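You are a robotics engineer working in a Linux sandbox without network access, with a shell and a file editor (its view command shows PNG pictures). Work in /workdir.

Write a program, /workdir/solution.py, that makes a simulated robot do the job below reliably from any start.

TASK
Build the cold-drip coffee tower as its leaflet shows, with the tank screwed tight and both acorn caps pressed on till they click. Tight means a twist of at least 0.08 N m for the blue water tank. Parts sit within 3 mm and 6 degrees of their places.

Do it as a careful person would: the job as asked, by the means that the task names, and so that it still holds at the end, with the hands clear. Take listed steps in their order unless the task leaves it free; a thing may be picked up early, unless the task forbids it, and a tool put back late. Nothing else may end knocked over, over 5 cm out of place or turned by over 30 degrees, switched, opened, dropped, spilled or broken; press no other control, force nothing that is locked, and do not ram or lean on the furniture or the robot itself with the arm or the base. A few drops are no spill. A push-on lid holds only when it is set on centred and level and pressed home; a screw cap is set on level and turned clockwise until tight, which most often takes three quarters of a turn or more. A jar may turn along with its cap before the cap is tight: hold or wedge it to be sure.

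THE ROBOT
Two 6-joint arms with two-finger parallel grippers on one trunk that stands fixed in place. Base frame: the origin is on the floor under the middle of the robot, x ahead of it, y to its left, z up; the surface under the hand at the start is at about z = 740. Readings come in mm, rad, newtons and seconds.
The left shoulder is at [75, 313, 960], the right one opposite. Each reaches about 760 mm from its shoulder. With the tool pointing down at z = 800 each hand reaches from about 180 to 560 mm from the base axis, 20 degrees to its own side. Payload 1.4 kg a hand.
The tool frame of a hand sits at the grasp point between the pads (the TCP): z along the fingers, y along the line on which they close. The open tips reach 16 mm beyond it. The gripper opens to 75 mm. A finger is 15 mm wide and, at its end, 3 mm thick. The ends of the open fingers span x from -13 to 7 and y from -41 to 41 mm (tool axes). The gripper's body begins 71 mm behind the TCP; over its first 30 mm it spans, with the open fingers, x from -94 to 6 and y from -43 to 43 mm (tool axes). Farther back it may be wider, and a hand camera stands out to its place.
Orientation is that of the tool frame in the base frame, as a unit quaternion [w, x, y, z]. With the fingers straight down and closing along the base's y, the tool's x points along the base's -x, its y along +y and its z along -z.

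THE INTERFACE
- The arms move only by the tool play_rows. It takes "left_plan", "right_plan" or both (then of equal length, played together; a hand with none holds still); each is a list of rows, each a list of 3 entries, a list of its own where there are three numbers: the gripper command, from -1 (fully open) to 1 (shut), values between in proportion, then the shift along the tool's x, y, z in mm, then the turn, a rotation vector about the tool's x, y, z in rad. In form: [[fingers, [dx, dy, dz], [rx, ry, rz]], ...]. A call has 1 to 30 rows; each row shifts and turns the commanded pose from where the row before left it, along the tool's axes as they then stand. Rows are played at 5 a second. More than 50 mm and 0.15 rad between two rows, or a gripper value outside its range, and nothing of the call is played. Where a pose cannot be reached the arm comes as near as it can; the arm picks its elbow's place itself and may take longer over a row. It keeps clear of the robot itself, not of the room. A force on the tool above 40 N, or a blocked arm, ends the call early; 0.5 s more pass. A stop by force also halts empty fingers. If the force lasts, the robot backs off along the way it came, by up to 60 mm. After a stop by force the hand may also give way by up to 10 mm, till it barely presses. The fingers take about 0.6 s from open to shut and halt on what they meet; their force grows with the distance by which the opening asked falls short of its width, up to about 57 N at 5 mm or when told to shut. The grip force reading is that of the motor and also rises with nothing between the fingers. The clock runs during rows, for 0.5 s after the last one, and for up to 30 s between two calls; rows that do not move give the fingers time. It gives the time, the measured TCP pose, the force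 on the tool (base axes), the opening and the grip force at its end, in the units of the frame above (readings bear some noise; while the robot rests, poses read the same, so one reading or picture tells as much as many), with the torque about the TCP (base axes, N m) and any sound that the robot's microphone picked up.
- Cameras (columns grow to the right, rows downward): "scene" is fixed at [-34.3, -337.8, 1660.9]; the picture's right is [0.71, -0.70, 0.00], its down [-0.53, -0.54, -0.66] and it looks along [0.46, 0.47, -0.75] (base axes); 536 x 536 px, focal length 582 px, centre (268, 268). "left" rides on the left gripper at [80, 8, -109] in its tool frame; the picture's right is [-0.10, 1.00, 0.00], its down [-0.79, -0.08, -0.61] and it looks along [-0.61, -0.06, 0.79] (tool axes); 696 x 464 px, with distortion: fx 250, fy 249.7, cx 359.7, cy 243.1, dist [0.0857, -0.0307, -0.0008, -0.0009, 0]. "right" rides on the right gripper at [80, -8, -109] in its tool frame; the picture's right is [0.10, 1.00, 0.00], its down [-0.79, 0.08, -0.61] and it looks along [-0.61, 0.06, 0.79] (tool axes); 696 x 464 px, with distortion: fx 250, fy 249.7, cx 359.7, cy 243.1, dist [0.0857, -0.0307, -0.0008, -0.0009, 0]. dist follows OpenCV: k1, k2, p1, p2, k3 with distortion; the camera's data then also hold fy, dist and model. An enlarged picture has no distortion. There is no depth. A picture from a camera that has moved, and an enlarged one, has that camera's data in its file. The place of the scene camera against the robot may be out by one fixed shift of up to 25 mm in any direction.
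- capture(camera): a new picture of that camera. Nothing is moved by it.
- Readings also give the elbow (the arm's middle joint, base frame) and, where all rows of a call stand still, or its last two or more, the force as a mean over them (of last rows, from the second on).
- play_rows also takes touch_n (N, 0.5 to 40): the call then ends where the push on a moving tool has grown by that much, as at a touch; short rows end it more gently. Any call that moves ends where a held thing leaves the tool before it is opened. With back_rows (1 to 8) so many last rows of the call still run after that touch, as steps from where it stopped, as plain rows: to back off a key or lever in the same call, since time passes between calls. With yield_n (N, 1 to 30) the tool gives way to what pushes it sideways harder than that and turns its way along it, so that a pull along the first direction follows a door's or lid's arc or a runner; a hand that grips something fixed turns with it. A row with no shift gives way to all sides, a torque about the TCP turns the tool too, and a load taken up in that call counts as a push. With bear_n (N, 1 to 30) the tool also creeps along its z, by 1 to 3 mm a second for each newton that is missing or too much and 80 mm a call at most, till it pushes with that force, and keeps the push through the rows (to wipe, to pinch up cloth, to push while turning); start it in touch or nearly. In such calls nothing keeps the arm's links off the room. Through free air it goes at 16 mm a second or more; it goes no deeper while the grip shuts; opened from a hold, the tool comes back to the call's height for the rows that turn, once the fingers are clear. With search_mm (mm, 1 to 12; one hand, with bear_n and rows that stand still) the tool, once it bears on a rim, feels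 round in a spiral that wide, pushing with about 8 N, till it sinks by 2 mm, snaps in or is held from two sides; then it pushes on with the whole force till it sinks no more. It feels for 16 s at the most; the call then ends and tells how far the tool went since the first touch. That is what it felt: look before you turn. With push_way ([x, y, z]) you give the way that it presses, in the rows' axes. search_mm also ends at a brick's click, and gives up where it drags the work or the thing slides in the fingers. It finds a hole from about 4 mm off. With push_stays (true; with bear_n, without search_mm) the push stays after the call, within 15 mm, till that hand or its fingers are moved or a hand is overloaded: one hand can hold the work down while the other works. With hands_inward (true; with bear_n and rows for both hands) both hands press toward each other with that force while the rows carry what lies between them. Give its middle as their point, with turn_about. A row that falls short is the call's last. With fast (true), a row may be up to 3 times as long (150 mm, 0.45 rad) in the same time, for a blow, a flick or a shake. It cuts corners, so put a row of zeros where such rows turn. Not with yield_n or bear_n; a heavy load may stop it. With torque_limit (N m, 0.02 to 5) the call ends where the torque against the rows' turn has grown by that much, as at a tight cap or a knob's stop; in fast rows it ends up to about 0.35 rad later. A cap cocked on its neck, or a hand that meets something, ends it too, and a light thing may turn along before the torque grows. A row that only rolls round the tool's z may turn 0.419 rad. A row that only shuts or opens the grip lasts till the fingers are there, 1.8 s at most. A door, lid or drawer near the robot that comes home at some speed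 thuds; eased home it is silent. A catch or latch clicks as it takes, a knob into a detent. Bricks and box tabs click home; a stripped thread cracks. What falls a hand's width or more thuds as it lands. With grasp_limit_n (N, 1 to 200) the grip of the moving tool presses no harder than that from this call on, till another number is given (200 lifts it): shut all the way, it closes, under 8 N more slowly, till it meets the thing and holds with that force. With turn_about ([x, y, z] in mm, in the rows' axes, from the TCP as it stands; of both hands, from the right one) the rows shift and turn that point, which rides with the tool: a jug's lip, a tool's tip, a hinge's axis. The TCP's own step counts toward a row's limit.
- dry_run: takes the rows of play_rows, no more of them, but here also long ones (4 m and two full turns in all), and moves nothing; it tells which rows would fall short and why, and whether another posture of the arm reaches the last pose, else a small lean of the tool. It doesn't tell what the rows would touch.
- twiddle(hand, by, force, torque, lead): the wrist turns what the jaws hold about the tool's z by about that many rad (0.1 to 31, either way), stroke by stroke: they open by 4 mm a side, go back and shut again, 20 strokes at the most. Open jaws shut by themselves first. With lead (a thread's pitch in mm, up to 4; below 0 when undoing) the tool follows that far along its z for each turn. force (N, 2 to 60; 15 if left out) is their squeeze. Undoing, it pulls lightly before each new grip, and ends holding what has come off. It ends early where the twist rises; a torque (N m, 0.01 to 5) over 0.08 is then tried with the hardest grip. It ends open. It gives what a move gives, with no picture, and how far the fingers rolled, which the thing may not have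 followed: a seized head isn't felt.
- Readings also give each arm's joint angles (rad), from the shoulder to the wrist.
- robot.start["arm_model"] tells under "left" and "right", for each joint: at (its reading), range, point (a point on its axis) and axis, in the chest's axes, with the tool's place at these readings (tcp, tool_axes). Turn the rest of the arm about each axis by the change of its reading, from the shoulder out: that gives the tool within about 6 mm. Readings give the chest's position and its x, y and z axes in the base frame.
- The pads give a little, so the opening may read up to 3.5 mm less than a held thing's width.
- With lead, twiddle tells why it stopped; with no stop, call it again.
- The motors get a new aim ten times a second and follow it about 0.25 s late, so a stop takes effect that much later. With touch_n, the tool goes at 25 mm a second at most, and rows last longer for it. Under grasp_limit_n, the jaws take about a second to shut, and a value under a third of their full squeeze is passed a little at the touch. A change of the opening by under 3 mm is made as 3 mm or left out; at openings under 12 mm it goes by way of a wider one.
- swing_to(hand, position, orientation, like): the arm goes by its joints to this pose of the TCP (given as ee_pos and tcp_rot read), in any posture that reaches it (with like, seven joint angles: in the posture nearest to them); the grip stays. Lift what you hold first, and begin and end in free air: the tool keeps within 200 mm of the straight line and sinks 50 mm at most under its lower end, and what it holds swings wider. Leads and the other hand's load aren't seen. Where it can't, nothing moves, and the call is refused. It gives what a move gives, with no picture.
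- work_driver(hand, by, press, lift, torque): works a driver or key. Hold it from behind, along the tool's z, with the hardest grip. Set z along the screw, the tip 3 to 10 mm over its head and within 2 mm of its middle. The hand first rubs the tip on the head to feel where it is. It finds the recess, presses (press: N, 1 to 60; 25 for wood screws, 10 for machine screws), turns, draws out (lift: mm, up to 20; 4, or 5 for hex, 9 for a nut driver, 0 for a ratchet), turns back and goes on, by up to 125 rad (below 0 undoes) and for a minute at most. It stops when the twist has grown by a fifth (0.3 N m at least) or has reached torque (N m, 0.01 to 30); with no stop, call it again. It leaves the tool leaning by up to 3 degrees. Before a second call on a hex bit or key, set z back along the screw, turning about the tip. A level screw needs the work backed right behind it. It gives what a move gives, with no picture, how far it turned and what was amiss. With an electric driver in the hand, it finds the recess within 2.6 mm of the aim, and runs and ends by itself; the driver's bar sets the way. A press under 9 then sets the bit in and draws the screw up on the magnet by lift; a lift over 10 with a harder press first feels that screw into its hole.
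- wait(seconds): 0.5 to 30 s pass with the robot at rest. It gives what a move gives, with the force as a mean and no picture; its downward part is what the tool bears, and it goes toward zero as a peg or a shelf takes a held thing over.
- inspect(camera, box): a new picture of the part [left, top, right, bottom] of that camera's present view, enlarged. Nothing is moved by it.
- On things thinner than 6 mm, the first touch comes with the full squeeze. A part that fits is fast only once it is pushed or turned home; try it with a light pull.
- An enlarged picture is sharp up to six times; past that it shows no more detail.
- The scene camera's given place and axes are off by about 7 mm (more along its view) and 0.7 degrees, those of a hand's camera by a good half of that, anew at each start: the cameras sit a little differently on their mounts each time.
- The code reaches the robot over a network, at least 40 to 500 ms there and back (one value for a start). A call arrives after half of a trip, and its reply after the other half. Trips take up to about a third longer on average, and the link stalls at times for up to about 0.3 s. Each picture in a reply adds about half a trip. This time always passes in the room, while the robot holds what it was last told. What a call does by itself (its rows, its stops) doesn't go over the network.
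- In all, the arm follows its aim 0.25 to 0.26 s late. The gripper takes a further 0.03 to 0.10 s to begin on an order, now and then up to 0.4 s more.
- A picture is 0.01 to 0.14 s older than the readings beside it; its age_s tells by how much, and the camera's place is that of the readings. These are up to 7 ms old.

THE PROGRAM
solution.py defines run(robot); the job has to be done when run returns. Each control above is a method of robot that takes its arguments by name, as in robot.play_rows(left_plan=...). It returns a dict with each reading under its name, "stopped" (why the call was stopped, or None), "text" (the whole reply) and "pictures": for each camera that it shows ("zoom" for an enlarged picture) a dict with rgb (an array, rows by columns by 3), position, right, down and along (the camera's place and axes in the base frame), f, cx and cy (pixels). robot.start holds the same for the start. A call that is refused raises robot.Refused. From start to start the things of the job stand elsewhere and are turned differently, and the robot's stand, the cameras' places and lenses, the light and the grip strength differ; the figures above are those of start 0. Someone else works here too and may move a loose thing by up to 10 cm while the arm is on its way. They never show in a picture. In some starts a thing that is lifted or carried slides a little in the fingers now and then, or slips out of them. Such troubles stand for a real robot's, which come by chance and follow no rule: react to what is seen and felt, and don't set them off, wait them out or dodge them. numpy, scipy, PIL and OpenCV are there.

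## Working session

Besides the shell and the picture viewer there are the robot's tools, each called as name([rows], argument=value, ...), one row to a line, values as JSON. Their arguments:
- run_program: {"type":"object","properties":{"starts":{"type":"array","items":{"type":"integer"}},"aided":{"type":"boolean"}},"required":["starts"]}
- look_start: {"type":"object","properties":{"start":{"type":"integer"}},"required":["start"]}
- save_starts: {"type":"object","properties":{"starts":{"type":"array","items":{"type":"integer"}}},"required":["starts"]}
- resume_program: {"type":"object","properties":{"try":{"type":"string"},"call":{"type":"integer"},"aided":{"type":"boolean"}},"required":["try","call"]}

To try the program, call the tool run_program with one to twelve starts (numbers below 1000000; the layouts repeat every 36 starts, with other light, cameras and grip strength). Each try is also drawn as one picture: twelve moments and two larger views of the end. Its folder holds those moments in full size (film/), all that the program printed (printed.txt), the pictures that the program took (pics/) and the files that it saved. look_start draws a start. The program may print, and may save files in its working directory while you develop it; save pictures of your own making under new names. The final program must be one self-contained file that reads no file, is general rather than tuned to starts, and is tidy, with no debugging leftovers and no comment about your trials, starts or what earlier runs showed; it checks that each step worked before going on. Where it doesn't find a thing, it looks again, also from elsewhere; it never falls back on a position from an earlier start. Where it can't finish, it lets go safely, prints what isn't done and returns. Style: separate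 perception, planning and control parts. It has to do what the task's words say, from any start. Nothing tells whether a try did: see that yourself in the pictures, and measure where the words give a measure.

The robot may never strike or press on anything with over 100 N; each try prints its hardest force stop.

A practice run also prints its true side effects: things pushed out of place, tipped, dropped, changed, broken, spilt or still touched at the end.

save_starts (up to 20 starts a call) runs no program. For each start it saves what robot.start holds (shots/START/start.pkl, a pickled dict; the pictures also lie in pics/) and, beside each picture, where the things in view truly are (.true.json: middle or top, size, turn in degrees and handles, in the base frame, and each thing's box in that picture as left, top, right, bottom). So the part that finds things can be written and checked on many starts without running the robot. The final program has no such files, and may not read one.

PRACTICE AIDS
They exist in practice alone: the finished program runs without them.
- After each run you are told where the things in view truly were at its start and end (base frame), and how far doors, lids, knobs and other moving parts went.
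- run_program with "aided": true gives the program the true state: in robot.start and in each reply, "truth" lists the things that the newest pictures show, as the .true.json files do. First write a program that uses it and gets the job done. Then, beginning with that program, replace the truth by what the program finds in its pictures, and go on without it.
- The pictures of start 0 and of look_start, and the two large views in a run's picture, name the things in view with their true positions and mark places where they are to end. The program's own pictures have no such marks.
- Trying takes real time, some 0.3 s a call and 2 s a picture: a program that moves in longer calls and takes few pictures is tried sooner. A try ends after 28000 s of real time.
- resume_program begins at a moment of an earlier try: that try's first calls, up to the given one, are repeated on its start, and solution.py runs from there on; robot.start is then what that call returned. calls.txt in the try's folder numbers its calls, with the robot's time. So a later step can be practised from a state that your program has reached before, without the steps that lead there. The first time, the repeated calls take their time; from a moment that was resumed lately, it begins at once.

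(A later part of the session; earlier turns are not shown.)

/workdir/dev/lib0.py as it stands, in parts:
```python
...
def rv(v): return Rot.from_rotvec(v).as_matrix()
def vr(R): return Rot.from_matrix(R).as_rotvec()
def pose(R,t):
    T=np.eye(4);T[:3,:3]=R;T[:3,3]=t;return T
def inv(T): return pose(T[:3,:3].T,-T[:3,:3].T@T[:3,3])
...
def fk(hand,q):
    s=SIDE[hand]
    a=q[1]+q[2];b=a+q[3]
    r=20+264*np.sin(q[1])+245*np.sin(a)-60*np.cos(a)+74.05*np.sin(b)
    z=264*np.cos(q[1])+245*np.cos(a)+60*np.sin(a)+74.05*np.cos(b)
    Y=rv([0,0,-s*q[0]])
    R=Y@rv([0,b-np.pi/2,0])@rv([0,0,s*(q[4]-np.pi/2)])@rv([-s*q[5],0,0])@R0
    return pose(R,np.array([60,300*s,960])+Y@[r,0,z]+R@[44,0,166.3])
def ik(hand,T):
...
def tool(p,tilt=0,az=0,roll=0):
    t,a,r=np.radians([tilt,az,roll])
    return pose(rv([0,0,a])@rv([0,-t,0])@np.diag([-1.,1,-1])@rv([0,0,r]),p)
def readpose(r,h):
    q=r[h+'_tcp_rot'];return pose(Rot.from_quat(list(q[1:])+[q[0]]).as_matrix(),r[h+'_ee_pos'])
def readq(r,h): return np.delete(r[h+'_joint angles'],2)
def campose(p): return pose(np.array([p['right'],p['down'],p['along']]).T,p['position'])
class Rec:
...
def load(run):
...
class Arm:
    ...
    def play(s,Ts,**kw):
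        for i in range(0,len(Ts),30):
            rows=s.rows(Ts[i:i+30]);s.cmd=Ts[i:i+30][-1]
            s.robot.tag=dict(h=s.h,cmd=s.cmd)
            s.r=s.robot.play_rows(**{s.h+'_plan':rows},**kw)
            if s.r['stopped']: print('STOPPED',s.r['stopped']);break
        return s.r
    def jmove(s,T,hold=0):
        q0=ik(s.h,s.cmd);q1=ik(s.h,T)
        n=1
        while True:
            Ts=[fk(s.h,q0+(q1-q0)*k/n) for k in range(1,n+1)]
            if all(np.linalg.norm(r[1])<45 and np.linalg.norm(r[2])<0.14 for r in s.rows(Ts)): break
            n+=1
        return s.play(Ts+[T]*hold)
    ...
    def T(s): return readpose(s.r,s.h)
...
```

View /workdir/tmp/m.png

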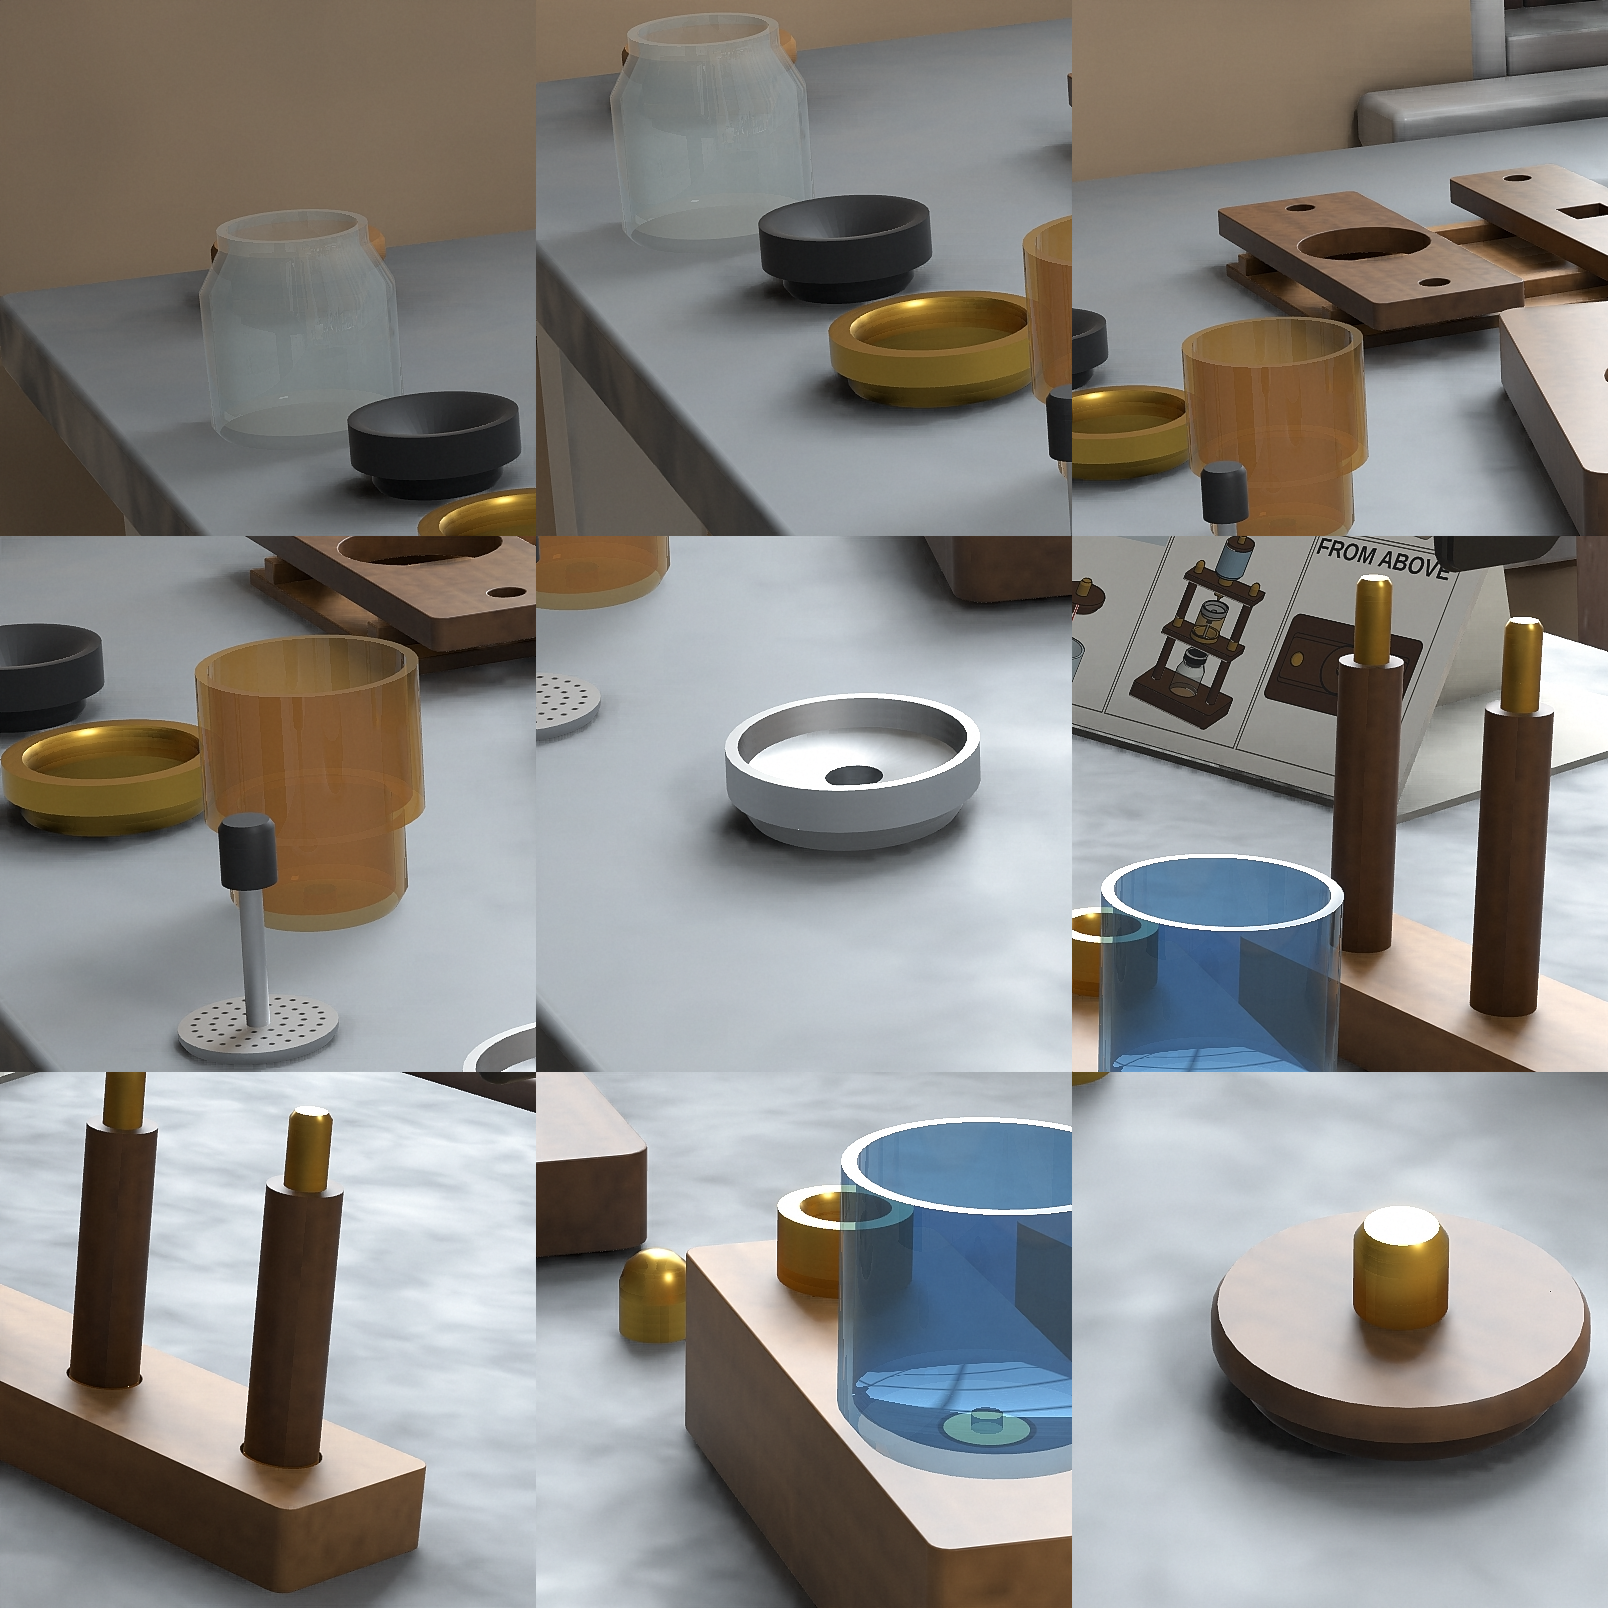

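```bash
cd /workdir && cat > dev/sfm.py <<'EOF'
import sys; sys.path.insert(0,'/workdir/dev')
from lib0 import *
import cv2
from scipy.sparse import coo_matrix
from scipy.sparse.csgraph import connected_components
def views(run,h):
    out=[];last=None
    for e in load(run):
        if h+'_ee_pos' in e['r']: last=e
        if e['name']=='inspect' and e['kw']['camera']==h and e['kw']['box']==[0,0,696,464]:
            p=e['r']['pictures']['zoom']
            out.append(dict(p=p,q=readq(last['r'],h),T=readpose(last['r'],h),C=campose(p),cmd=last['tag']['cmd'],r=last['r'],im=cv2.imread(p['file'])))
    return out
def skew(v):
    S=np.zeros(v.shape[:-1]+(3,3));S[...,0,1]=-v[...,2];S[...,0,2]=v[...,1];S[...,1,0]=v[...,2];S[...,1,2]=-v[...,0];S[...,2,0]=-v[...,1];S[...,2,1]=v[...,0];return S
def tracks(V):
    g=np.array([cv2.cvtColor(v['im'],cv2.COLOR_BGR2GRAY) for v in V])
    mask=(np.percentile(g,80,axis=0)>95).astype(np.uint8);mask=cv2.erode(mask,np.ones((13,13),np.uint8))
    sift=cv2.SIFT_create(1500,contrastThreshold=0.015,enable_precise_upscale=True)
    off=0
    for v,im in zip(V,g):
        k,d=sift.detectAndCompute(im,mask);p=v['p']
        v['x']=(np.array([a.pt for a in k])+0.5-[p['cx'],p['cy']])/p['f'];v['d']=np.sqrt(d/d.sum(1,keepdims=True));v['off']=off;off+=len(k)
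    E=[]
    for i,a in enumerate(V):
        for j in range(i):
            b=V[j]
            S=a['d']@b['d'].T;m=S.argmax(1);s=np.partition(S,-2,axis=1)[:,-2:]
            ok=((1-s[:,1])<0.55*(1-s[:,0]))&(S.argmax(0)[m]==np.arange(len(m)))
            ia=np.nonzero(ok)[0];ib=m[ok]
            if len(ia)<25: continue
            Em,inl=cv2.findEssentialMat(a['x'][ia],b['x'][ib],np.eye(3),cv2.USAC_MAGSAC,0.999,0.7/240)
            if inl is None or inl.sum()<20: continue
            inl=inl.ravel()>0
            E.append(np.c_[ia[inl]+a['off'],ib[inl]+b['off']])
    E=np.vstack(E)
    n,lab=connected_components(coo_matrix((np.ones(len(E)),(E[:,0],E[:,1])),(off,off)),directed=False)
    cam=np.concatenate([np.full(len(v['x']),i) for i,v in enumerate(V)]);x=np.vstack([v['x'] for v in V])
    cnt=np.bincount(lab);ok=cnt[lab]>=3
    _,pt=np.unique(lab[ok],return_inverse=True)
    return cam[ok],pt,x[ok]
def ba(V,cam,pt,x):
    C=np.array([v['C'] for v in V]);C0=C.copy();n=len(V);m=pt.max()+1
    for c in C: c[:3,:3]=Rot.from_matrix(c[:3,:3]).as_matrix()
    d=np.einsum('nij,nj->ni',C[cam,:3,:3],np.c_[x,np.ones(len(x))]);d/=np.linalg.norm(d,axis=1,keepdims=True)
    X=np.zeros((m,3));np.add.at(X,pt,C[cam,:3,3]+d*600);X/=np.bincount(pt)[:,None]
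    K=np.zeros(4)
    for it in range(50):
        s=max(0.5,60*0.8**it)/240
        Rt=C[cam,:3,:3].transpose(0,2,1);Y=np.einsum('nij,nj->ni',Rt,X[pt]-C[cam,:3,3]);bad=Y[:,2]<30;Y[bad,2]=30
        u=Y[:,:2]/Y[:,2:];r2=(x**2).sum(1,keepdims=True);r=x*(1+K[0]+K[3]*r2)+K[1:3]-u
        w=(1/(1+(r**2).sum(1)/s**2)*~bad)*(240/0.3)**2
        P=np.zeros((len(x),2,3));P[:,0,0]=P[:,1,1]=1/Y[:,2];P[:,:,2]=-u/Y[:,2:]
        JX=P@Rt;JC=np.concatenate([-P,P@skew(Y)],2)
        J=np.zeros((len(x),2,6*n+4))
        for k in range(6): J[np.arange(len(x)),:,6*cam+k]=JC[:,:,k]
        J[:,:,-4]=-x;J[:,0,-3]=-1;J[:,1,-2]=-1;J[:,:,-1]=-x*r2
        Jw=J*w[:,None,None]
        U=J.reshape(-1,6*n+4).T@Jw.reshape(-1,6*n+4);gU=Jw.reshape(-1,6*n+4).T@r.ravel()
        Vv=np.zeros((m,3,3));np.add.at(Vv,pt,np.einsum('nki,nkj,n->nij',JX,JX,w));Vv+=np.eye(3)*(1e-6+1e-4*np.trace(Vv,axis1=1,axis2=2)[:,None,None]*(10 if it<10 else 0.1 if it<25 else 1e-3))
        gV=np.zeros((m,3));np.add.at(gV,pt,np.einsum('nki,nk,n->ni',JX,r,w))
        W=np.zeros((m,6*n+4,3));np.add.at(W,pt,np.einsum('nki,nkj->nij',Jw,JX))
        pw=np.r_[np.tile([1/20**2]*3+[1/0.2**2]*3,n),[1e12 if it<30 or not FREE else 1]*4]
        e0=np.r_[np.concatenate([np.r_[(inv(c)@c0)[:3,3],vr((inv(c)@c0)[:3,:3])] for c,c0 in zip(C,C0)]),-K]
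        U+=np.diag(pw);gU+=pw*e0
        Vi=np.linalg.inv(Vv);WV=W@Vi
        S=U-np.tensordot(WV,W,axes=([0,2],[0,2]));dc=np.linalg.solve(S,gU-np.einsum('mij,mj->i',WV,gV))
        X+=np.einsum('mij,mj->mi',Vi,gV-np.einsum('mij,i->mj',W,dc))
        for i in range(n): C[i]=C[i]@pose(rv(dc[6*i+3:6*i+6]),dc[6*i:6*i+3])
        K+=dc[-4:]
    e=np.linalg.norm(r,axis=1)*240
    print('obs',len(x),'median px',np.median(e),'inl',(e<1).mean(),'K',K*[1,240,240,1],'per cam',np.bincount(cam[e<1],minlength=n))
    return C,X,np.bincount(cam[e<1],minlength=n)
FREE=False
if __name__=='__main__':
    run,h=sys.argv[1:3];FREE=len(sys.argv)>3
    V=views(run,h);cam,pt,x=tracks(V);C,X,cnt=ba(V,cam,pt,x)
    for v,c,k in zip(V,C,cnt):
        v['Ct']=c;v['cnt']=k;v.pop('im');v.pop('d')
    pickle.dump((V,X),open(f'{run}/sfm_{h}.pkl','wb'))
EOF
time python3 dev/sfm.py runs/004_start0 left free; time python3 dev/sfm.py runs/004_start1 left free
```

```text
obs 16738 median px 0.29325510063941684 inl 0.7856374716214601 K [-0.005  0.133 -0.387 -0.002] per cam [156 452 335 283 568 508 309 381 425 417 341 538 304 228 497 209 451 451 256 437 218 436 237 282 490 151 433 193 520 372 139 338 196 200 104 199 211 365 238 282]
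obs 15493 median px 0.2640284242461462 inl 0.8228877557606661 K [-0.004  0.048 -0.351 -0.001] per cam [211 453 275 269 508 520 255 312 333 343 270 502 221 193 473 160 358 494 233 367 237 508 346 404 475 134 369 234 501 383 108 289 199 203 129 266 221 351 309 333]
real	0m30.735s
user	0m51.871s
sys	0m1.226s

real	0m28.579s
user	0m48.094s
sys	0m1.380s
```

```bash
cd /workdir && sed -i 's/r=x\*(1+K\[0\]+K\[3\]\*r2)+K\[1:3\]-u/r=x*(1+K[[0,3]])+K[1:3]-u/; s/J\[:,:,-4\]=-x;/J[:,0,-4]=-x[:,0];/; s/J\[:,:,-1\]=-x\*r2/J[:,1,-1]=-x[:,1]/; s/K\*\[1,240,240,1\]/K*[100,240,240,100]/; s/range(50)/range(70)/' dev/sfm.py && python3 dev/sfm.py runs/004_start0 left free | cut -c1-120;  python3 dev/sfm.py runs/004_start1 left free | cut -c1-120; python3 dev/sfm.py runs/004_start0 right free | cut -c1-220; cat > dev/fitkin.py <<'EOF'
import sys; sys.path.insert(0,'/workdir/dev')
from lib0 import *
from scipy.optimize import least_squares
run,h=sys.argv[1:3]
V,X=pickle.load(open(f'{run}/sfm_{h}.pkl','rb'))
M=[inv(v['T'])@v['C'] for v in V]
print('mount',np.mean([m[:3,3] for m in M],0),np.std([m[:3,3] for m in M],0))
M0=pose(Rot.from_matrix([m[:3,:3] for m in M]).mean().as_matrix(),np.mean([m[:3,3] for m in M],0))
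print(repr(M0),vr(M0[:3,:3]).tolist())
for v in V:
    v['qc']=ik(h,v['C']@inv(M0))
print('q from cam - q read',np.mean([v['qc']-v['q'] for v in V],0)*1000,np.std([v['qc']-v['q'] for v in V],0)*1000)
def res(p,model):
    G=pose(rv(p[:3]),p[3:6]);s=1+p[6];Mm=M0@pose(rv(p[7:10]),p[10:13]);o=[]
    for v in V:
        Ct=v['Ct'].copy();Ct[:3,3]=(Ct[:3,3]-[300,300,1000])*s;Ct=G@Ct;Ct[:3,3]+=[300,300,1000]
        D=inv(model(v,p[13:])@Mm)@Ct
        o.append(np.r_[D[:3,3],vr(D[:3,:3])*200])
    return np.r_[np.ravel(o),p[:3]*10,p[3:6]*.05,p[7:10]*70,p[10:13]*0.1,p[13:]*5]
def m0(v,p): return fk(h,v['qc'])
def m1(v,p): return fk(h,v['qc']+p[:6])
def m2(v,p): return fk(h,v['qc']+p[:6]+p[6:12]*(v['qc']-np.mean([u['qc'] for u in V],0)))
for m,n in [(m0,0),(m1,6),(m2,12)]:
    s=least_squares(res,np.zeros(13+n),args=(m,),loss='soft_l1')
    r=s.fun[:6*len(V)].reshape(-1,6)
    print(m.__name__,'rms',r.std(0)*[1,1,1,.286,.286,.286],'\n  G',np.degrees(s.x[:3]),s.x[3:7],'mount',np.degrees(s.x[7:10]),s.x[10:13],'p',np.degrees(s.x[13:]))
EOF
python3 dev/fitkin.py runs/004_start0 left; python3 dev/fitkin.py runs/004_start1 left;python3 dev/fitkin.py runs/004_start0 right
```

```text
obs 16738 median px 0.292462441566676 inl 0.7861751702712391 K [-0.168  0.121 -0.23  -0.232] per cam [157 450 333 284 56
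obs 15493 median px 0.26385787396270866 inl 0.8222423029755374 K [-0.186  0.013 -0.28  -0.232] per cam [210 453 276 268 
obs 2887 median px 0.21001038939858926 inl 0.8801524073432629 K [-0.081 -0.049 -0.02  -0.266] per cam [170 238 176  93 159 174 182 136 204 121 186 111 181  55 161 194]
mount [  79.125    8.308 -108.731] [0.173 0.149 0.165]
array([[  -0.098,   -0.787,   -0.609,   79.125],
       [   0.995,   -0.077,   -0.06 ,    8.308],
       [   0.   ,   -0.612,    0.791, -108.731],
       [   0.   ,    0.   ,    0.   ,    1.   ]]) [-0.49615321486198916, -0.5476917700050833, 1.6015699578246523]
q from cam - q read [ 0.019 -0.277 -0.113  0.237 -0.236 -0.043] [0.743 0.841 1.069 1.017 0.78  0.703]
m0 rms [2.977 3.641 1.802 0.707 0.86  1.426] 
  G [-0.537  0.544  0.603] [-5.608 -4.789  2.957 -0.005] mount [ 2.535  0.657 -2.801] [-6.929  0.348 -7.218] p []
m1 rms [1.013 0.638 0.527 0.182 0.167 0.114] 
  G [-0.625  3.145  0.795] [-12.219  -2.994   2.81   -0.023] mount [ 0.177 -0.12  -0.059] [-2.593  2.62  -2.159] p [-0.889  0.658  0.217  4.131 -1.489  2.077]
m2 rms [1.047 0.631 0.455 0.112 0.12  0.084] 
  G [-0.614  3.263  0.79 ] [-12.342  -3.001   3.503  -0.027] mount [ 0.032 -0.094 -0.039] [-2.636  2.386 -1.331] p [-0.914  0.586  0.044  4.606 -1.527  2.05  -0.221  0.099 -0.172 -0.409 -0.66  -0.018]
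mount [  79.144    8.31  -108.753] [0.166 0.161 0.141]
array([[  -0.098,   -0.787,   -0.61 ,   79.144],
       [   0.995,   -0.078,   -0.06 ,    8.31 ],
       [  -0.001,   -0.613,    0.79 , -108.753],
       [   0.   ,    0.   ,    0.   ,    1.   ]]) [-0.4972387415671488, -0.5478204459739815, 1.602533717639065]
q from cam - q read [ 0.048 -0.1    0.028  0.039  0.434 -0.062] [0.649 0.9   1.332 1.09  0.968 0.736]
m0 rms [0.527 0.913 0.745 0.227 0.213 0.157] 
  G [ 0.451  0.071 -0.857] [3.366 2.427 1.555 0.007] mount [-0.194 -1.866  1.425] [2.88  3.367 3.596] p []
m1 rms [0.471 0.336 0.494 0.151 0.166 0.089] 
  G [ 0.206  0.394 -0.817] [ 4.735  2.257 -1.786  0.011] mount [-0.178 -0.181 -0.091] [-1.715  2.775  3.138] p [-0.152  0.781 -0.158 -0.33  -0.681 -2.213]
m2 rms [0.461 0.312 0.404 0.079 0.094 0.065] 
  G [ 0.21   0.506 -0.819] [ 4.618  2.248 -1.249  0.007] mount [-0.306 -0.146 -0.065] [-1.715  2.656  3.884] p [-0.17   0.696 -0.257  0.06  -0.726 -2.228 -0.264  0.053 -0.207 -0.375 -0.653 -0.066]
mount [  80.738   -8.181 -110.389] [0.13  0.156 0.174]
array([[   0.098,   -0.787,   -0.609,   80.738],
       [   0.995,    0.078,    0.059,   -8.181],
       [   0.   ,   -0.612,    0.791, -110.389],
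       [   0.   ,    0.   ,    0.   ,    1.   ]]) [-0.5327741955298423, -0.4836645382600546, 1.4151404412997912]
q from cam - q read [ 0.342 -0.303  0.015 -0.404  0.286  0.44 ] [0.673 0.756 0.769 0.741 0.616 0.877]
m0 rms [2.62  2.34  2.336 0.361 0.339 0.637] 
  G [0.049 0.051 0.31 ] [-1.174 -2.447  0.092 -0.007] mount [1.034 0.539 0.165] [-0.845 -0.226  2.074] p []
m1 rms [0.661 0.91  0.995 0.119 0.164 0.122] 
  G [-0.619  2.983 -0.24 ] [-4.013 -9.073 -1.954  0.001] mount [0.166 0.058 0.064] [-1.347  2.448  2.603] p [-1.214 -0.055 -0.085  3.985 -1.335 -0.544]
m2 rms [0.671 0.862 0.826 0.098 0.109 0.075] 
  G [-0.797  3.366 -0.139] [-4.066 -9.621 -4.707 -0.002] mount [0.078 0.07  0.068] [-1.15   2.482  3.476] p [-1.218  0.396 -0.305  4.244 -1.382 -0.664 -0.631  0.466  0.137 -0.164 -0.542 -0.013]
```

```bash
cd /workdir && cat >> dev/fitkin.py <<'EOF'
def grav(q):
    s=SIDE[h];a=q[1]+q[2];b=a+q[3];Y=rv([0,0,-s*q[0]]);S=np.array([60,300*s,960.])
    P2=S+Y@[20,0,0];P3=P2+Y@[264*np.sin(q[1]),0,264*np.cos(q[1])];P4=P3+Y@[245*np.sin(a)-60*np.cos(a),0,245*np.cos(a)+60*np.sin(a)]
    T=fk(h,q);W=(T@[-44,0,-166.3,1])[:3];y=Y[:,1];n=Y@[-np.cos(b),0,np.sin(b)]*s
    ms=[(1.47,(P2+P3)/2),(0.98,(P3+P4)/2),(0.47,(P4*.3+W*.7)+n*s*30),(0.4,(T@[-44,0,-130,1])[:3]),(0.7,(T@[-30,0,-85,1])[:3])]
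    J=[(P2,y),(P3,y),(P4,y),(W,n),(W,-s*T[:3,2])]
    return np.array([0]+[sum(np.cross(c-p,[0,0,-m*9.81e-3])@ax for m,c in ms[i:]) for i,(p,ax) in enumerate(J)])
for v in V: v['g']=grav(v['qc'])
def m3(v,p): return fk(h,v['qc']+p[:6]+p[6:12]*v['g'])
s=least_squares(res,np.zeros(25),args=(m3,),loss='soft_l1');p=s.x
r=s.fun[:6*len(V)].reshape(-1,6)
print('m3 rms',r.std(0)*[1,1,1,.286,.286,.286],'\n  G',np.degrees(s.x[:3]),s.x[3:7],'mount',np.degrees(s.x[7:10]),s.x[10:13],'p',np.degrees(s.x[13:]))
G=pose(rv(p[:3]),p[3:6]);sc=1+p[6];Mm=M0@pose(rv(p[7:10]),p[10:13])
Xw=((X-[300,300,1000])*sc)@G[:3,:3].T+G[:3,3]+[300,300,1000]
for z0,tol in [(0,70),(740,15)]:
    P=Xw[(abs(Xw[:,2]-z0)<tol)&(Xw[:,0]<800)&(abs(Xw[:,1])<1000)&(Xw[:,0]>-800)]
    f=least_squares(lambda a:a[0]+(P[:,0]-450)*a[1]+(P[:,1]-200)*a[2]-P[:,2],[z0,0,0],loss='cauchy',f_scale=tol/15)
    print('plane',z0,len(P),f.x*[1,57.3,57.3],np.median(abs(f.fun)))
D=[]
for v in V:
    Ct=v['Ct'].copy();Ct[:3,3]=(Ct[:3,3]-[300,300,1000])*sc;Ct=G@Ct;Ct[:3,3]+=[300,300,1000]
    D.append(ik(h,Ct@inv(Mm))-v['qc']);v['e']=(Ct@inv(Mm))[:3,3]-v['T'][:3,3]
print('tcp err',np.mean([v['e'] for v in V],0),np.std([v['e'] for v in V],0))
D=np.degrees(D)
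import cv2
def plot(cols,out):
    W=260;im=np.full((len(cols)*200,6*W,3),255,np.uint8)
    for i,(name,x) in enumerate(cols):
        for j in range(6):
            a=x[:,j];b=D[:,j]
            cv2.rectangle(im,(j*W,i*200),(j*W+W,i*200+200),(0,0,0))
            for u,v in zip((a-a.min())/(np.ptp(a)+1e-9),(b-b.min())/np.ptp(b)): cv2.circle(im,(int(j*W+10+u*(W-20)),int(i*200+190-v*165)),2,(255,0,0),-1)
            cv2.putText(im,f'{name}{j+1} {a.min():.2f}..{a.max():.2f} | {b.min():.2f}..{b.max():.2f}',(j*W+3,i*200+14),0,0.42,(0,0,0))
    cv2.imwrite(out,im)
Q=np.array([v['qc'] for v in V])
plot([('q',Q),('g',np.array([v['g'] for v in V])),('e',np.array([ik(h,v['cmd']) for v in V])-Q),('dq',np.r_[np.zeros((1,6)),np.diff(Q,axis=0)])],'tmp/m.png')
EOF
python3 dev/fitkin.py runs/004_start0 left | tail -5;python3 dev/fitkin.py runs/004_start0 right | tail -5; python3 dev/fitkin.py runs/004_start1 left | tail -5; python3 -c "import matplotlib"
```

```text
m3 rms [1.017 0.626 0.452 0.079 0.13  0.097] 
  G [-0.609  3.27   0.794] [-12.586  -3.003   2.241  -0.024] mount [ 0.131 -0.074 -0.024] [-2.632  1.758 -1.489] p [-0.902  0.405  0.534  4.032 -1.539  2.061  0.     0.032 -0.065  0.419  1.154  1.395]
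plane 0 15 [-10.761  -1.176  -0.353] 10.822355725899996
plane 740 248 [744.17    0.354   0.052] 4.633716505509369
tcp err [-15.914   0.581 -10.088] [2.85  6.706 5.7  ]
m3 rms [0.659 0.887 0.901 0.096 0.13  0.092] 
  G [-0.755  3.276 -0.275] [ -4.52  -10.433  -4.046  -0.   ] mount [0.16  0.105 0.096] [-1.158  2.128  3.091] p [-1.335 -0.579  1.001  3.853 -1.391 -0.626 -0.     0.071 -0.154  0.348  0.733  0.856]
plane 0 1 [ 0.    -2.851  4.854] 3.340844045851554e-08
plane 740 60 [748.204  -1.362   0.779] 2.386110055071299
tcp err [-11.031 -12.047  -6.119] [2.423 2.799 4.428]
m3 rms [0.462 0.301 0.437 0.062 0.126 0.075] 
  G [ 0.222  0.493 -0.822] [ 4.482  2.267 -2.877  0.01 ] mount [-0.188 -0.139 -0.059] [-1.757  1.797  4.001] p [-0.157  0.445 -0.59  -0.402 -0.722 -2.224  0.     0.037  0.083  0.242  1.032  2.233]
plane 0 69 [-1.755 -0.27   0.009] 7.652982810430175
plane 740 308 [745.239  -0.038   0.064] 5.305474592466794
tcp err [ 1.16   0.271 -3.659] [0.922 0.991 1.456]Traceback (most recent call last):
  File "<string>", line 1, in <module>
    import matplotlib
ModuleNotFoundError: No module named 'matplotlib'
```

View /workdir/tmp/m.png

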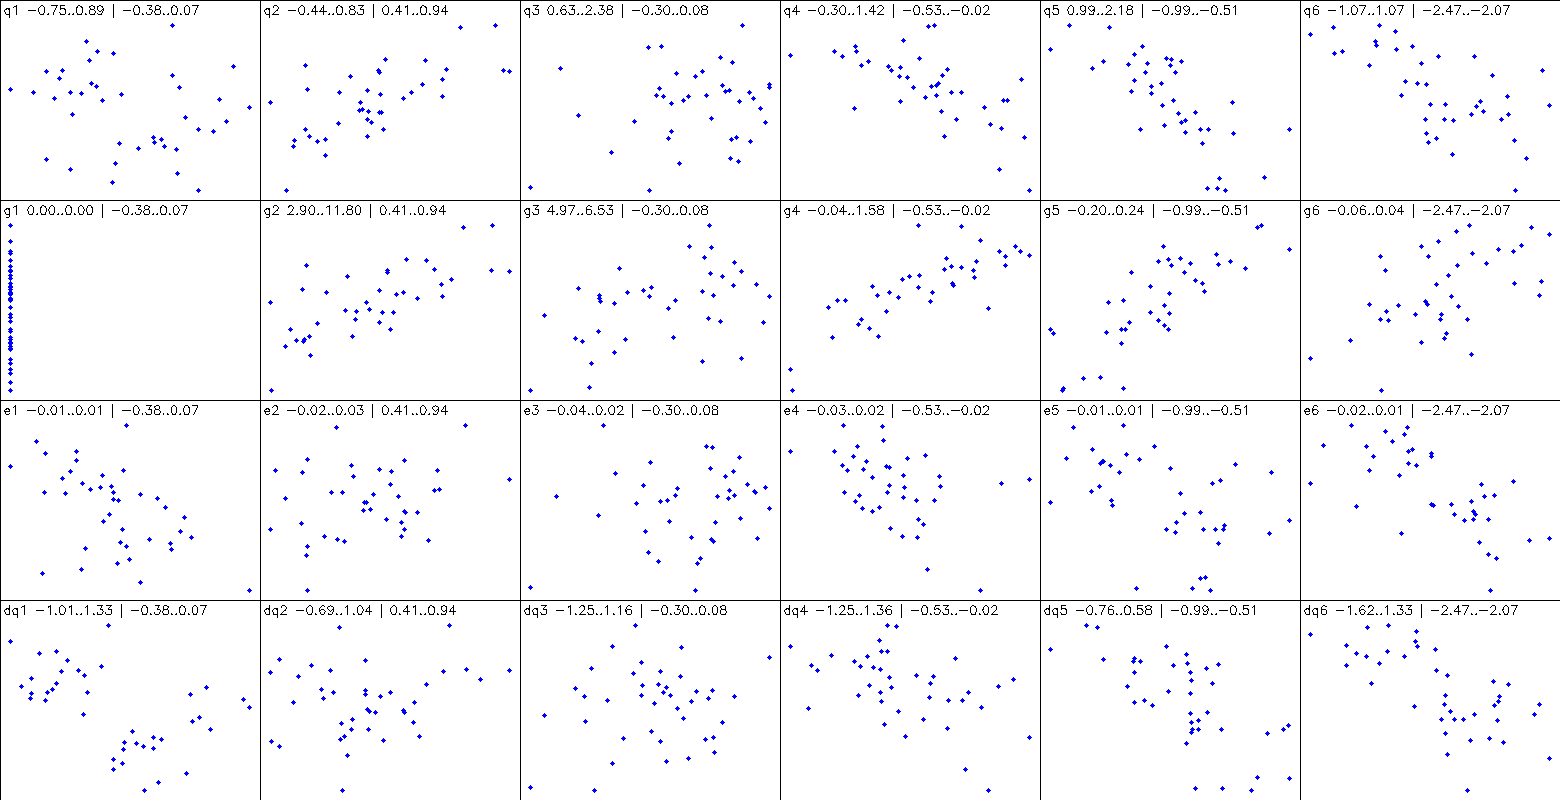

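```bash
cd /workdir && cat > solution.py <<'EOF'
import sys; sys.path.insert(0,'/workdir/dev')
from lib0 import *
def run(robot):
    sys.stdout=open('out.txt','w',buffering=1)
    robot=Rec(robot)
    L=Arm(robot,'left');R=Arm(robot,'right')
    R.jmove(tool([270,-430,1010]))
    for T in [tool([520,220,860],5,-10),tool([540,220,960],35,-10)]:
        L.jmove(T,hold=3)
        q0=ik('left',T);d=np.array([1,1,-1,1,1,1.])
        for k in list(range(0,15))+list(range(15,-15,-1))+list(range(-15,1)):
            q=q0+d*k*0.003
            L.play([fk('left',q)]*2)
            print('S',k*3,(L.q-q0)*d*1000,L.r['left_wrist_force'],L.r['left_moment'])
        for n in [1,3,10,25]:
            cur=0
            for tgt in [0.06,-0.06,0]:
                L.play([fk('left',q0+d*(cur+(tgt-cur)*k/n)) for k in range(1,n+1)]);cur=tgt
                a=((L.q-q0)*d-tgt)*1000
                L.r=robot.wait(seconds=0.5)
                b=((L.q-q0)*d-tgt)*1000
                L.play([L.cmd]*2)
                print('V',n,tgt,a.round(1),b.round(1),(((L.q-q0)*d-tgt)*1000).round(1))
EOF
```

```text
(no output)
```

run_program(starts=[1])

```text
start 1: the program crashed; ended at 67 s after 67 calls; force stops 0; side effects: none; picture: runs/005_start1/film.png
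truly, at the start (base frame, mm): tower base middle [503.0, 230.0, 753.0], turned -105.0 degrees; cork pad middle [362.0, 632.0, 756.0], turned -111.0 degrees; small carafe middle [327.0, 485.0, 770.0], turned -96.0 degrees; carafe funnel middle [343.0, 410.0, 750.0], turned -106.0 degrees; two-pin post middle [606.0, 33.0, 809.0], turned -88.0 degrees; two-pin post middle [608.0, -27.0, 809.0], turned -88.0 degrees; round-hole shelf middle [478.0, 450.0, 757.0], turned -89.0 degrees; brass collar middle [342.0, 318.0, 747.0], turned -107.0 degrees; amber brew cup middle [362.0, 221.0, 770.0], turned -79.0 degrees; stemmed filter middle [321.0, 148.0, 765.0], turned -82.0 degrees; drip dish middle [364.0, 64.0, 747.0], turned -84.0 degrees; socket post middle [609.0, -87.0, 798.0], turned -88.0 degrees; socket post middle [611.0, -147.0, 798.0], turned -88.0 degrees; square-hole shelf middle [571.0, 452.0, 757.0], turned -89.0 degrees; drip valve middle [498.0, 5.0, 772.0], turned -106.0 degrees; tank lid middle [350.0, -197.0, 752.0], turned -66.0 degrees
truly, at the end (base frame, mm): tower base middle [503.0, 230.0, 753.0], turned -105.0 degrees; cork pad middle [362.0, 632.0, 756.0], turned -111.0 degrees; small carafe middle [327.0, 485.0, 770.0], turned -96.0 degrees; carafe funnel middle [343.0, 410.0, 750.0], turned -106.0 degrees; two-pin post middle [606.0, 33.0, 809.0], turned -88.0 degrees; two-pin post middle [608.0, -27.0, 809.0], turned -88.0 degrees; round-hole shelf middle [478.0, 450.0, 757.0], turned -89.0 degrees; brass collar middle [342.0, 318.0, 747.0], turned -107.0 degrees; amber brew cup middle [362.0, 221.0, 770.0], turned -79.0 degrees; stemmed filter middle [321.0, 148.0, 765.0], turned -82.0 degrees; drip dish middle [364.0, 64.0, 747.0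], turned -84.0 degrees; socket post middle [609.0, -87.0, 798.0], turned -88.0 degrees; socket post middle [611.0, -147.0, 798.0], turned -88.0 degrees; square-hole shelf middle [571.0, 452.0, 757.0], turned -89.0 degrees; drip valve middle [498.0, 5.0, 772.0], turned -106.0 degrees; tank lid middle [350.0, -197.0, 752.0], turned -66.0 degrees
Traceback (most recent call last):
  File "solution.py", line 18, in run
    L.play([fk('left',q0+d*(cur+(tgt-cur)*k/n)) for k in range(1,n+1)]);cur=tgt
    ~~~~~~^^^^^^^^^^^^^^^^^^^^^^^^^^^^^^^^^^^^^^^^^^^^^^^^^^^^^^^^^^^^^
  File "/workdir/dev/lib0.py", line 81, in play
    s.r=s.robot.play_rows(**{s.h+'_plan':rows},**kw)
        ~~~~~~~~~~~~~~~~~^^^^^^^^^^^^^^^^^^^^^^^^^^^
  File "/workdir/dev/lib0.py", line 53, in f
    r=getattr(s._r,name)(**kw);s._put(name,kw,r);return r
Refused: row 1 steps farther than a row can; nothing moved
```

```bash
cd /workdir; grep ^V runs/005_start1/out.txt; cat > dev/plot.py <<'EOF'
import cv2, numpy as np
def plot(panels,out,cols=6,W=270,H=230):
    rows=(len(panels)+cols-1)//cols
    im=np.full((rows*H,cols*W,3),255,np.uint8)
    colors=[(255,0,0),(0,0,255),(0,160,0),(0,160,200),(200,0,200),(0,0,0)]
    for k,(title,series) in enumerate(panels):
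        x0,y0=(k%cols)*W,(k//cols)*H
        xs=np.concatenate([s[0] for s in series]);ys=np.concatenate([s[1] for s in series])
        f=lambda x,y:np.c_[x0+8+(np.array(x)-xs.min())/(np.ptp(xs)+1e-9)*(W-16),y0+H-8-(np.array(y)-ys.min())/(np.ptp(ys)+1e-9)*(H-28)].astype(np.int32)
        cv2.rectangle(im,(x0,y0),(x0+W,y0+H),(0,0,0))
        if ys.min()<0<ys.max(): cv2.polylines(im,[f([xs.min(),xs.max()],[0,0])],False,(200,200,200))
        for s,c in zip(series,colors*9):
            P=f(s[0],s[1])
            if len(s)<3: cv2.polylines(im,[P],False,c,1,cv2.LINE_AA)
            for p in P: cv2.circle(im,tuple(int(a) for a in p),2,c,-1)
        cv2.putText(im,f'{title} x{xs.min():.3g}..{xs.max():.3g} y{ys.min():.3g}..{ys.max():.3g}',(x0+3,y0+13),0,0.42,(0,0,0))
    cv2.imwrite(out,im)
EOF
cat > tmp/t.py <<'EOF'
import sys,re; sys.path.insert(0,'dev')
from plot import *
A=np.array([[float(x) for x in re.findall(r'-?\d+\.?\d*',l)] for l in open('runs/005_start1/out.txt') if l[0]=='S'])
P=[]
for B in (A[:61],A[61:]):
    for j in range(6): P.append((f'J{j+1}',[(B[:,0],B[:,1+j]),([-45,45],[-45,45])]))
for B in (A[:61],A[61:]):
    for j in range(6): P.append((f'e{j+1}',[(np.arange(61),B[:,1+j]-B[:,0])]))
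plot(P,'tmp/m.png')
EOF
python3 tmp/t.py
```

```text
V 1 0.06 [ -5.3 -27.  -26.6 -13.9  -9.6  -6.8] [ -3.3 -27.  -26.6 -13.9  -9.6  -6.8] [ -3.3 -27.  -26.6 -13.9  -9.6  -6.8]Traceback (most recent call last):
  File "/workdir/tmp/t.py", line 9, in <module>
    plot(P,'tmp/m.png')
    ~~~~^^^^^^^^^^^^^^^
  File "/workdir/dev/plot.py", line 11, in plot
    if ys.min()<0<ys.max(): cv2.polylines(im,[f([xs.min(),xs.max()],[0,0])],False,(200,200,200))
       ~~~~~~^^
    return umr_minimum(a, axis, None, out, keepdims, initial, where)
ValueError: zero-size array to reduction operation minimum which has no identity
```

View /workdir/tmp/m.png

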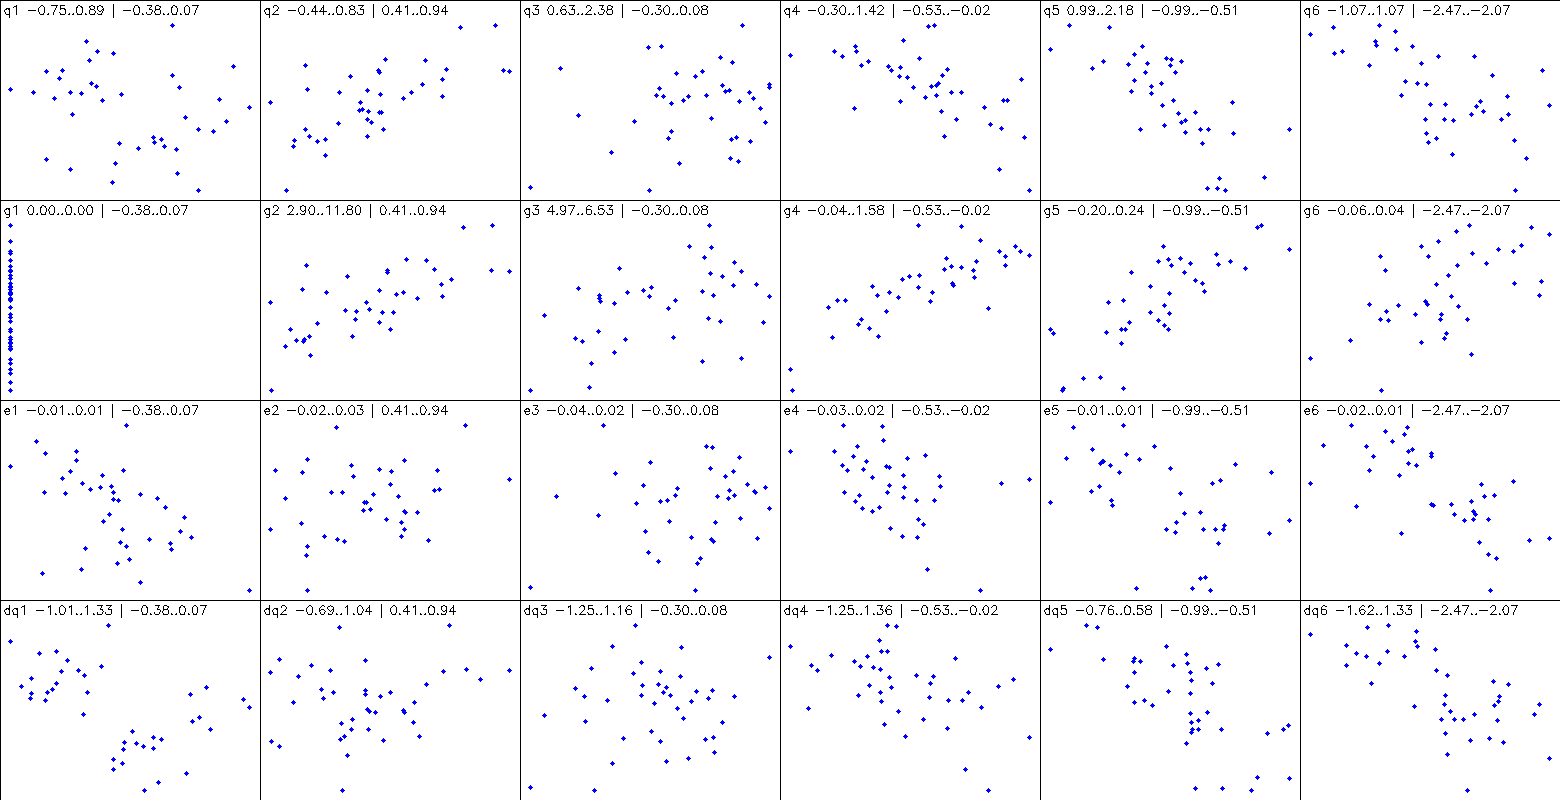

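```bash
cd /workdir && sed -i 's/(A\[:61\],A\[61:\])/(A[:61],)/' tmp/t.py && python3 tmp/t.py; sed -n '1,61p' runs/005_start1/out.txt | awk 'NR%2' | sed 's/\.[0-9][0-9][0-9]//g' | tr -s ' '
```

```text
S 0 [ -1 -13 -13 -2 0 0] [-5.0, 1.5, -0.3] [0.02, 0.02, 0.04]
S 6 [ 2 -6 -0 1 2 2] [-1.1, -0.4, -0.1] [-0.02, 0.01, -0.03]
S 12 [ 7 4 13 13 3 4] [-3.9, 0.5, 0.4] [-0.03, 0.02, -0.02]
S 18 [14 9 21 22 14 16] [-3.9, 1.1, -0.3] [0.0, 0.01, -0.05]
S 24 [21 11 20 24 22 21] [-2.6, 1.2, 0.2] [-0.03, 0.0, -0.06]
S 30 [26 23 37 36 22 25] [-5.8, 0.3, -1.0] [-0.03, -0.02, -0.02]
S 36 [31 27 37 38 31 35] [-4.2, 0.6, -0.7] [-0.05, -0.01, -0.02]
S 42 [40 41 60 53 38 39] [-6.0, 1.6, 0.0] [-0.01, 0.02, 0.0]
S 42 [40 39 58 52 38 40] [-1.7, 0.7, -0.9] [-0.05, -0.01, -0.07]
S 36 [36 39 56 46 38 40] [2.0, -0.5, 0.8] [0.01, 0.02, 0.01]
S 30 [33 39 56 46 33 40] [3.4, 0.1, 0.2] [0.04, 0.04, 0.04]
S 24 [26 37 32 27 26 26] [6.2, -1.6, 1.1] [0.03, 0.05, 0.0]
S 18 [21 32 16 18 24 25] [5.2, -0.5, 0.6] [0.07, 0.04, 0.02]
S 12 [10 23 7 11 14 19] [5.5, -0.8, 0.5] [0.02, -0.02, 0.04]
S 6 [ 7 23 7 6 10 9] [4.3, -0.9, -0.5] [-0.01, 0.01, 0.02]
S 0 [ 3 21 9 8 10 5] [0.6, -0.3, -0.4] [0.05, -0.01, 0.03]
S -6 [ 0 13 4 3 5 4] [-0.7, -0.6, -0.9] [0.02, -0.02, 0.02]
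S -12 [-10 9 0 -2 -6 -2] [2.5, -0.2, -1.5] [0.05, -0.02, 0.05]
S -18 [-13 -6 -20 -15 -10 -13] [10.3, -2.0, 0.7] [0.03, 0.06, 0.0]
S -24 [-20 -16 -34 -28 -13 -14] [0.6, -0.8, -0.4] [0.01, -0.03, 0.06]
S -30 [-27 -18 -34 -28 -27 -27] [4.0, -0.7, -0.5] [0.04, 0.03, 0.03]
S -36 [-32 -25 -39 -35 -32 -30] [5.2, -0.6, 0.1] [0.02, 0.03, 0.04]
S -42 [-39 -28 -41 -42 -36 -32] [4.6, -1.3, -0.3] [0.03, 0.04, 0.06]
S -42 [-39 -28 -41 -42 -36 -34] [4.9, -0.8, -0.3] [0.03, 0.03, -0.02]
S -36 [-38 -30 -44 -36 -36 -34] [2.1, -0.2, 0.4] [0.03, 0.03, 0.02]
S -30 [-34 -30 -44 -38 -32 -32] [0.6, 0.0, -1.6] [0.03, 0.02, -0.03]
S -24 [-25 -30 -35 -28 -29 -27] [1.1, 0.2, 0.2] [-0.03, 0.07, -0.03]
S -18 [-22 -23 -13 -12 -22 -18] [-4.2, 2.1, -1.4] [0.0, -0.02, 0.01]
S -12 [-15 -21 -14 -5 -18 -16] [-4.5, 1.6, -0.5] [-0.03, -0.03, -0.03]
S -6 [-10 -21 -16 -8 -13 -14] [2.8, 0.5, 1.2] [-0.05, 0.05, -0.01]
S 0 [ -4 -13 -2 -2 -4 -6] [0.4, -0.9, 0.5] [0.02, 0.03, -0.05]
```

View /workdir/tmp/m.png

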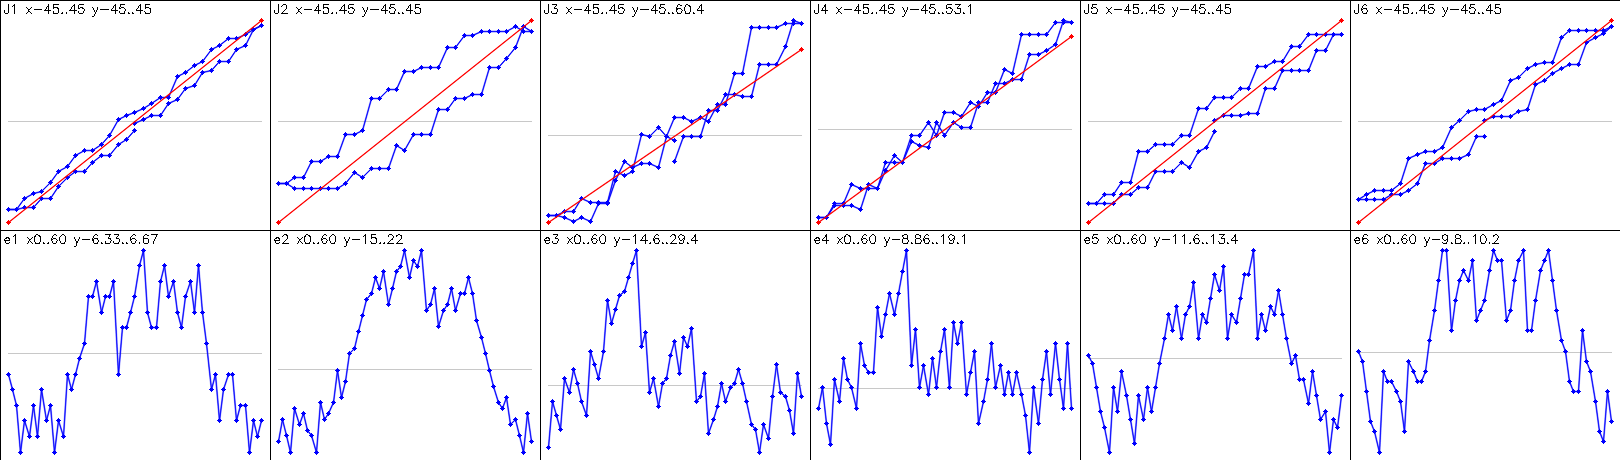

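```bash
cd /workdir && cat > tmp/t.py <<'EOF'
import sys; sys.path.insert(0,'dev')
from lib0 import *
from plot import plot
L=[e for e in load('runs/005_start1') if e['name']=='play_rows' and e['tag']['h']=='left']
E=np.array([np.r_[readpose(e['r'],'left')[:3,3]-e['tag']['cmd'][:3,3],vr(readpose(e['r'],'left')[:3,:3]@e['tag']['cmd'][:3,:3].T)*1000] for e in L])
C=np.array([np.r_[e['tag']['cmd'][:3,3],vr(e['tag']['cmd'][:3,:3]@L[1]['tag']['cmd'][:3,:3].T)*1000] for e in L])
def jac(q):
    T=fk('left',q);J=[]
    for j in range(6):
        U=fk('left',q+np.eye(6)[j]*1e-5);J.append(np.r_[(U[:3,3]-T[:3,3])/1000,vr(U[:3,:3]@T[:3,:3].T)]/1e-5)
    return np.array(J)
tau=np.array([jac(readq(e['r'],'left'))@np.r_[e['r']['left_wrist_force'],e['r']['left_moment']] for e in L])
n=np.arange(len(E))
plot([('err'+'xyzabc'[j],[(n,E[:,j])]) for j in range(6)]+[('xyzabc'[j],[(n,E[:,j]+C[:,j]),(n,C[:,j])]) for j in range(6)]+[(f'tau{j+1}',[(n,tau[:,j])]) for j in range(6)],'tmp/m.png')
print(np.diff([e['r']['time_s'] for e in L]))
EOF
python3 tmp/t.py
```

```text
[0.9 1.  1.1 0.9 1.  0.9 1.  1.  0.9 1.  0.9 1.  1.  0.9 1.  1.  0.9 1.  0.9 1.  1.  0.9 1.  0.9 1.  1.  0.9 1.  1.  0.9 1.  0.9 1.  1.  0.9 1.  1.  0.9 1.  1.  0.9 1.  0.9 1.  1.  0.9 1.  0.9 1.
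 1.  0.9 1.  1.  1.1 1.1 0.9 1.  1.  1.  1.  0.9 0.8 2. ]
```

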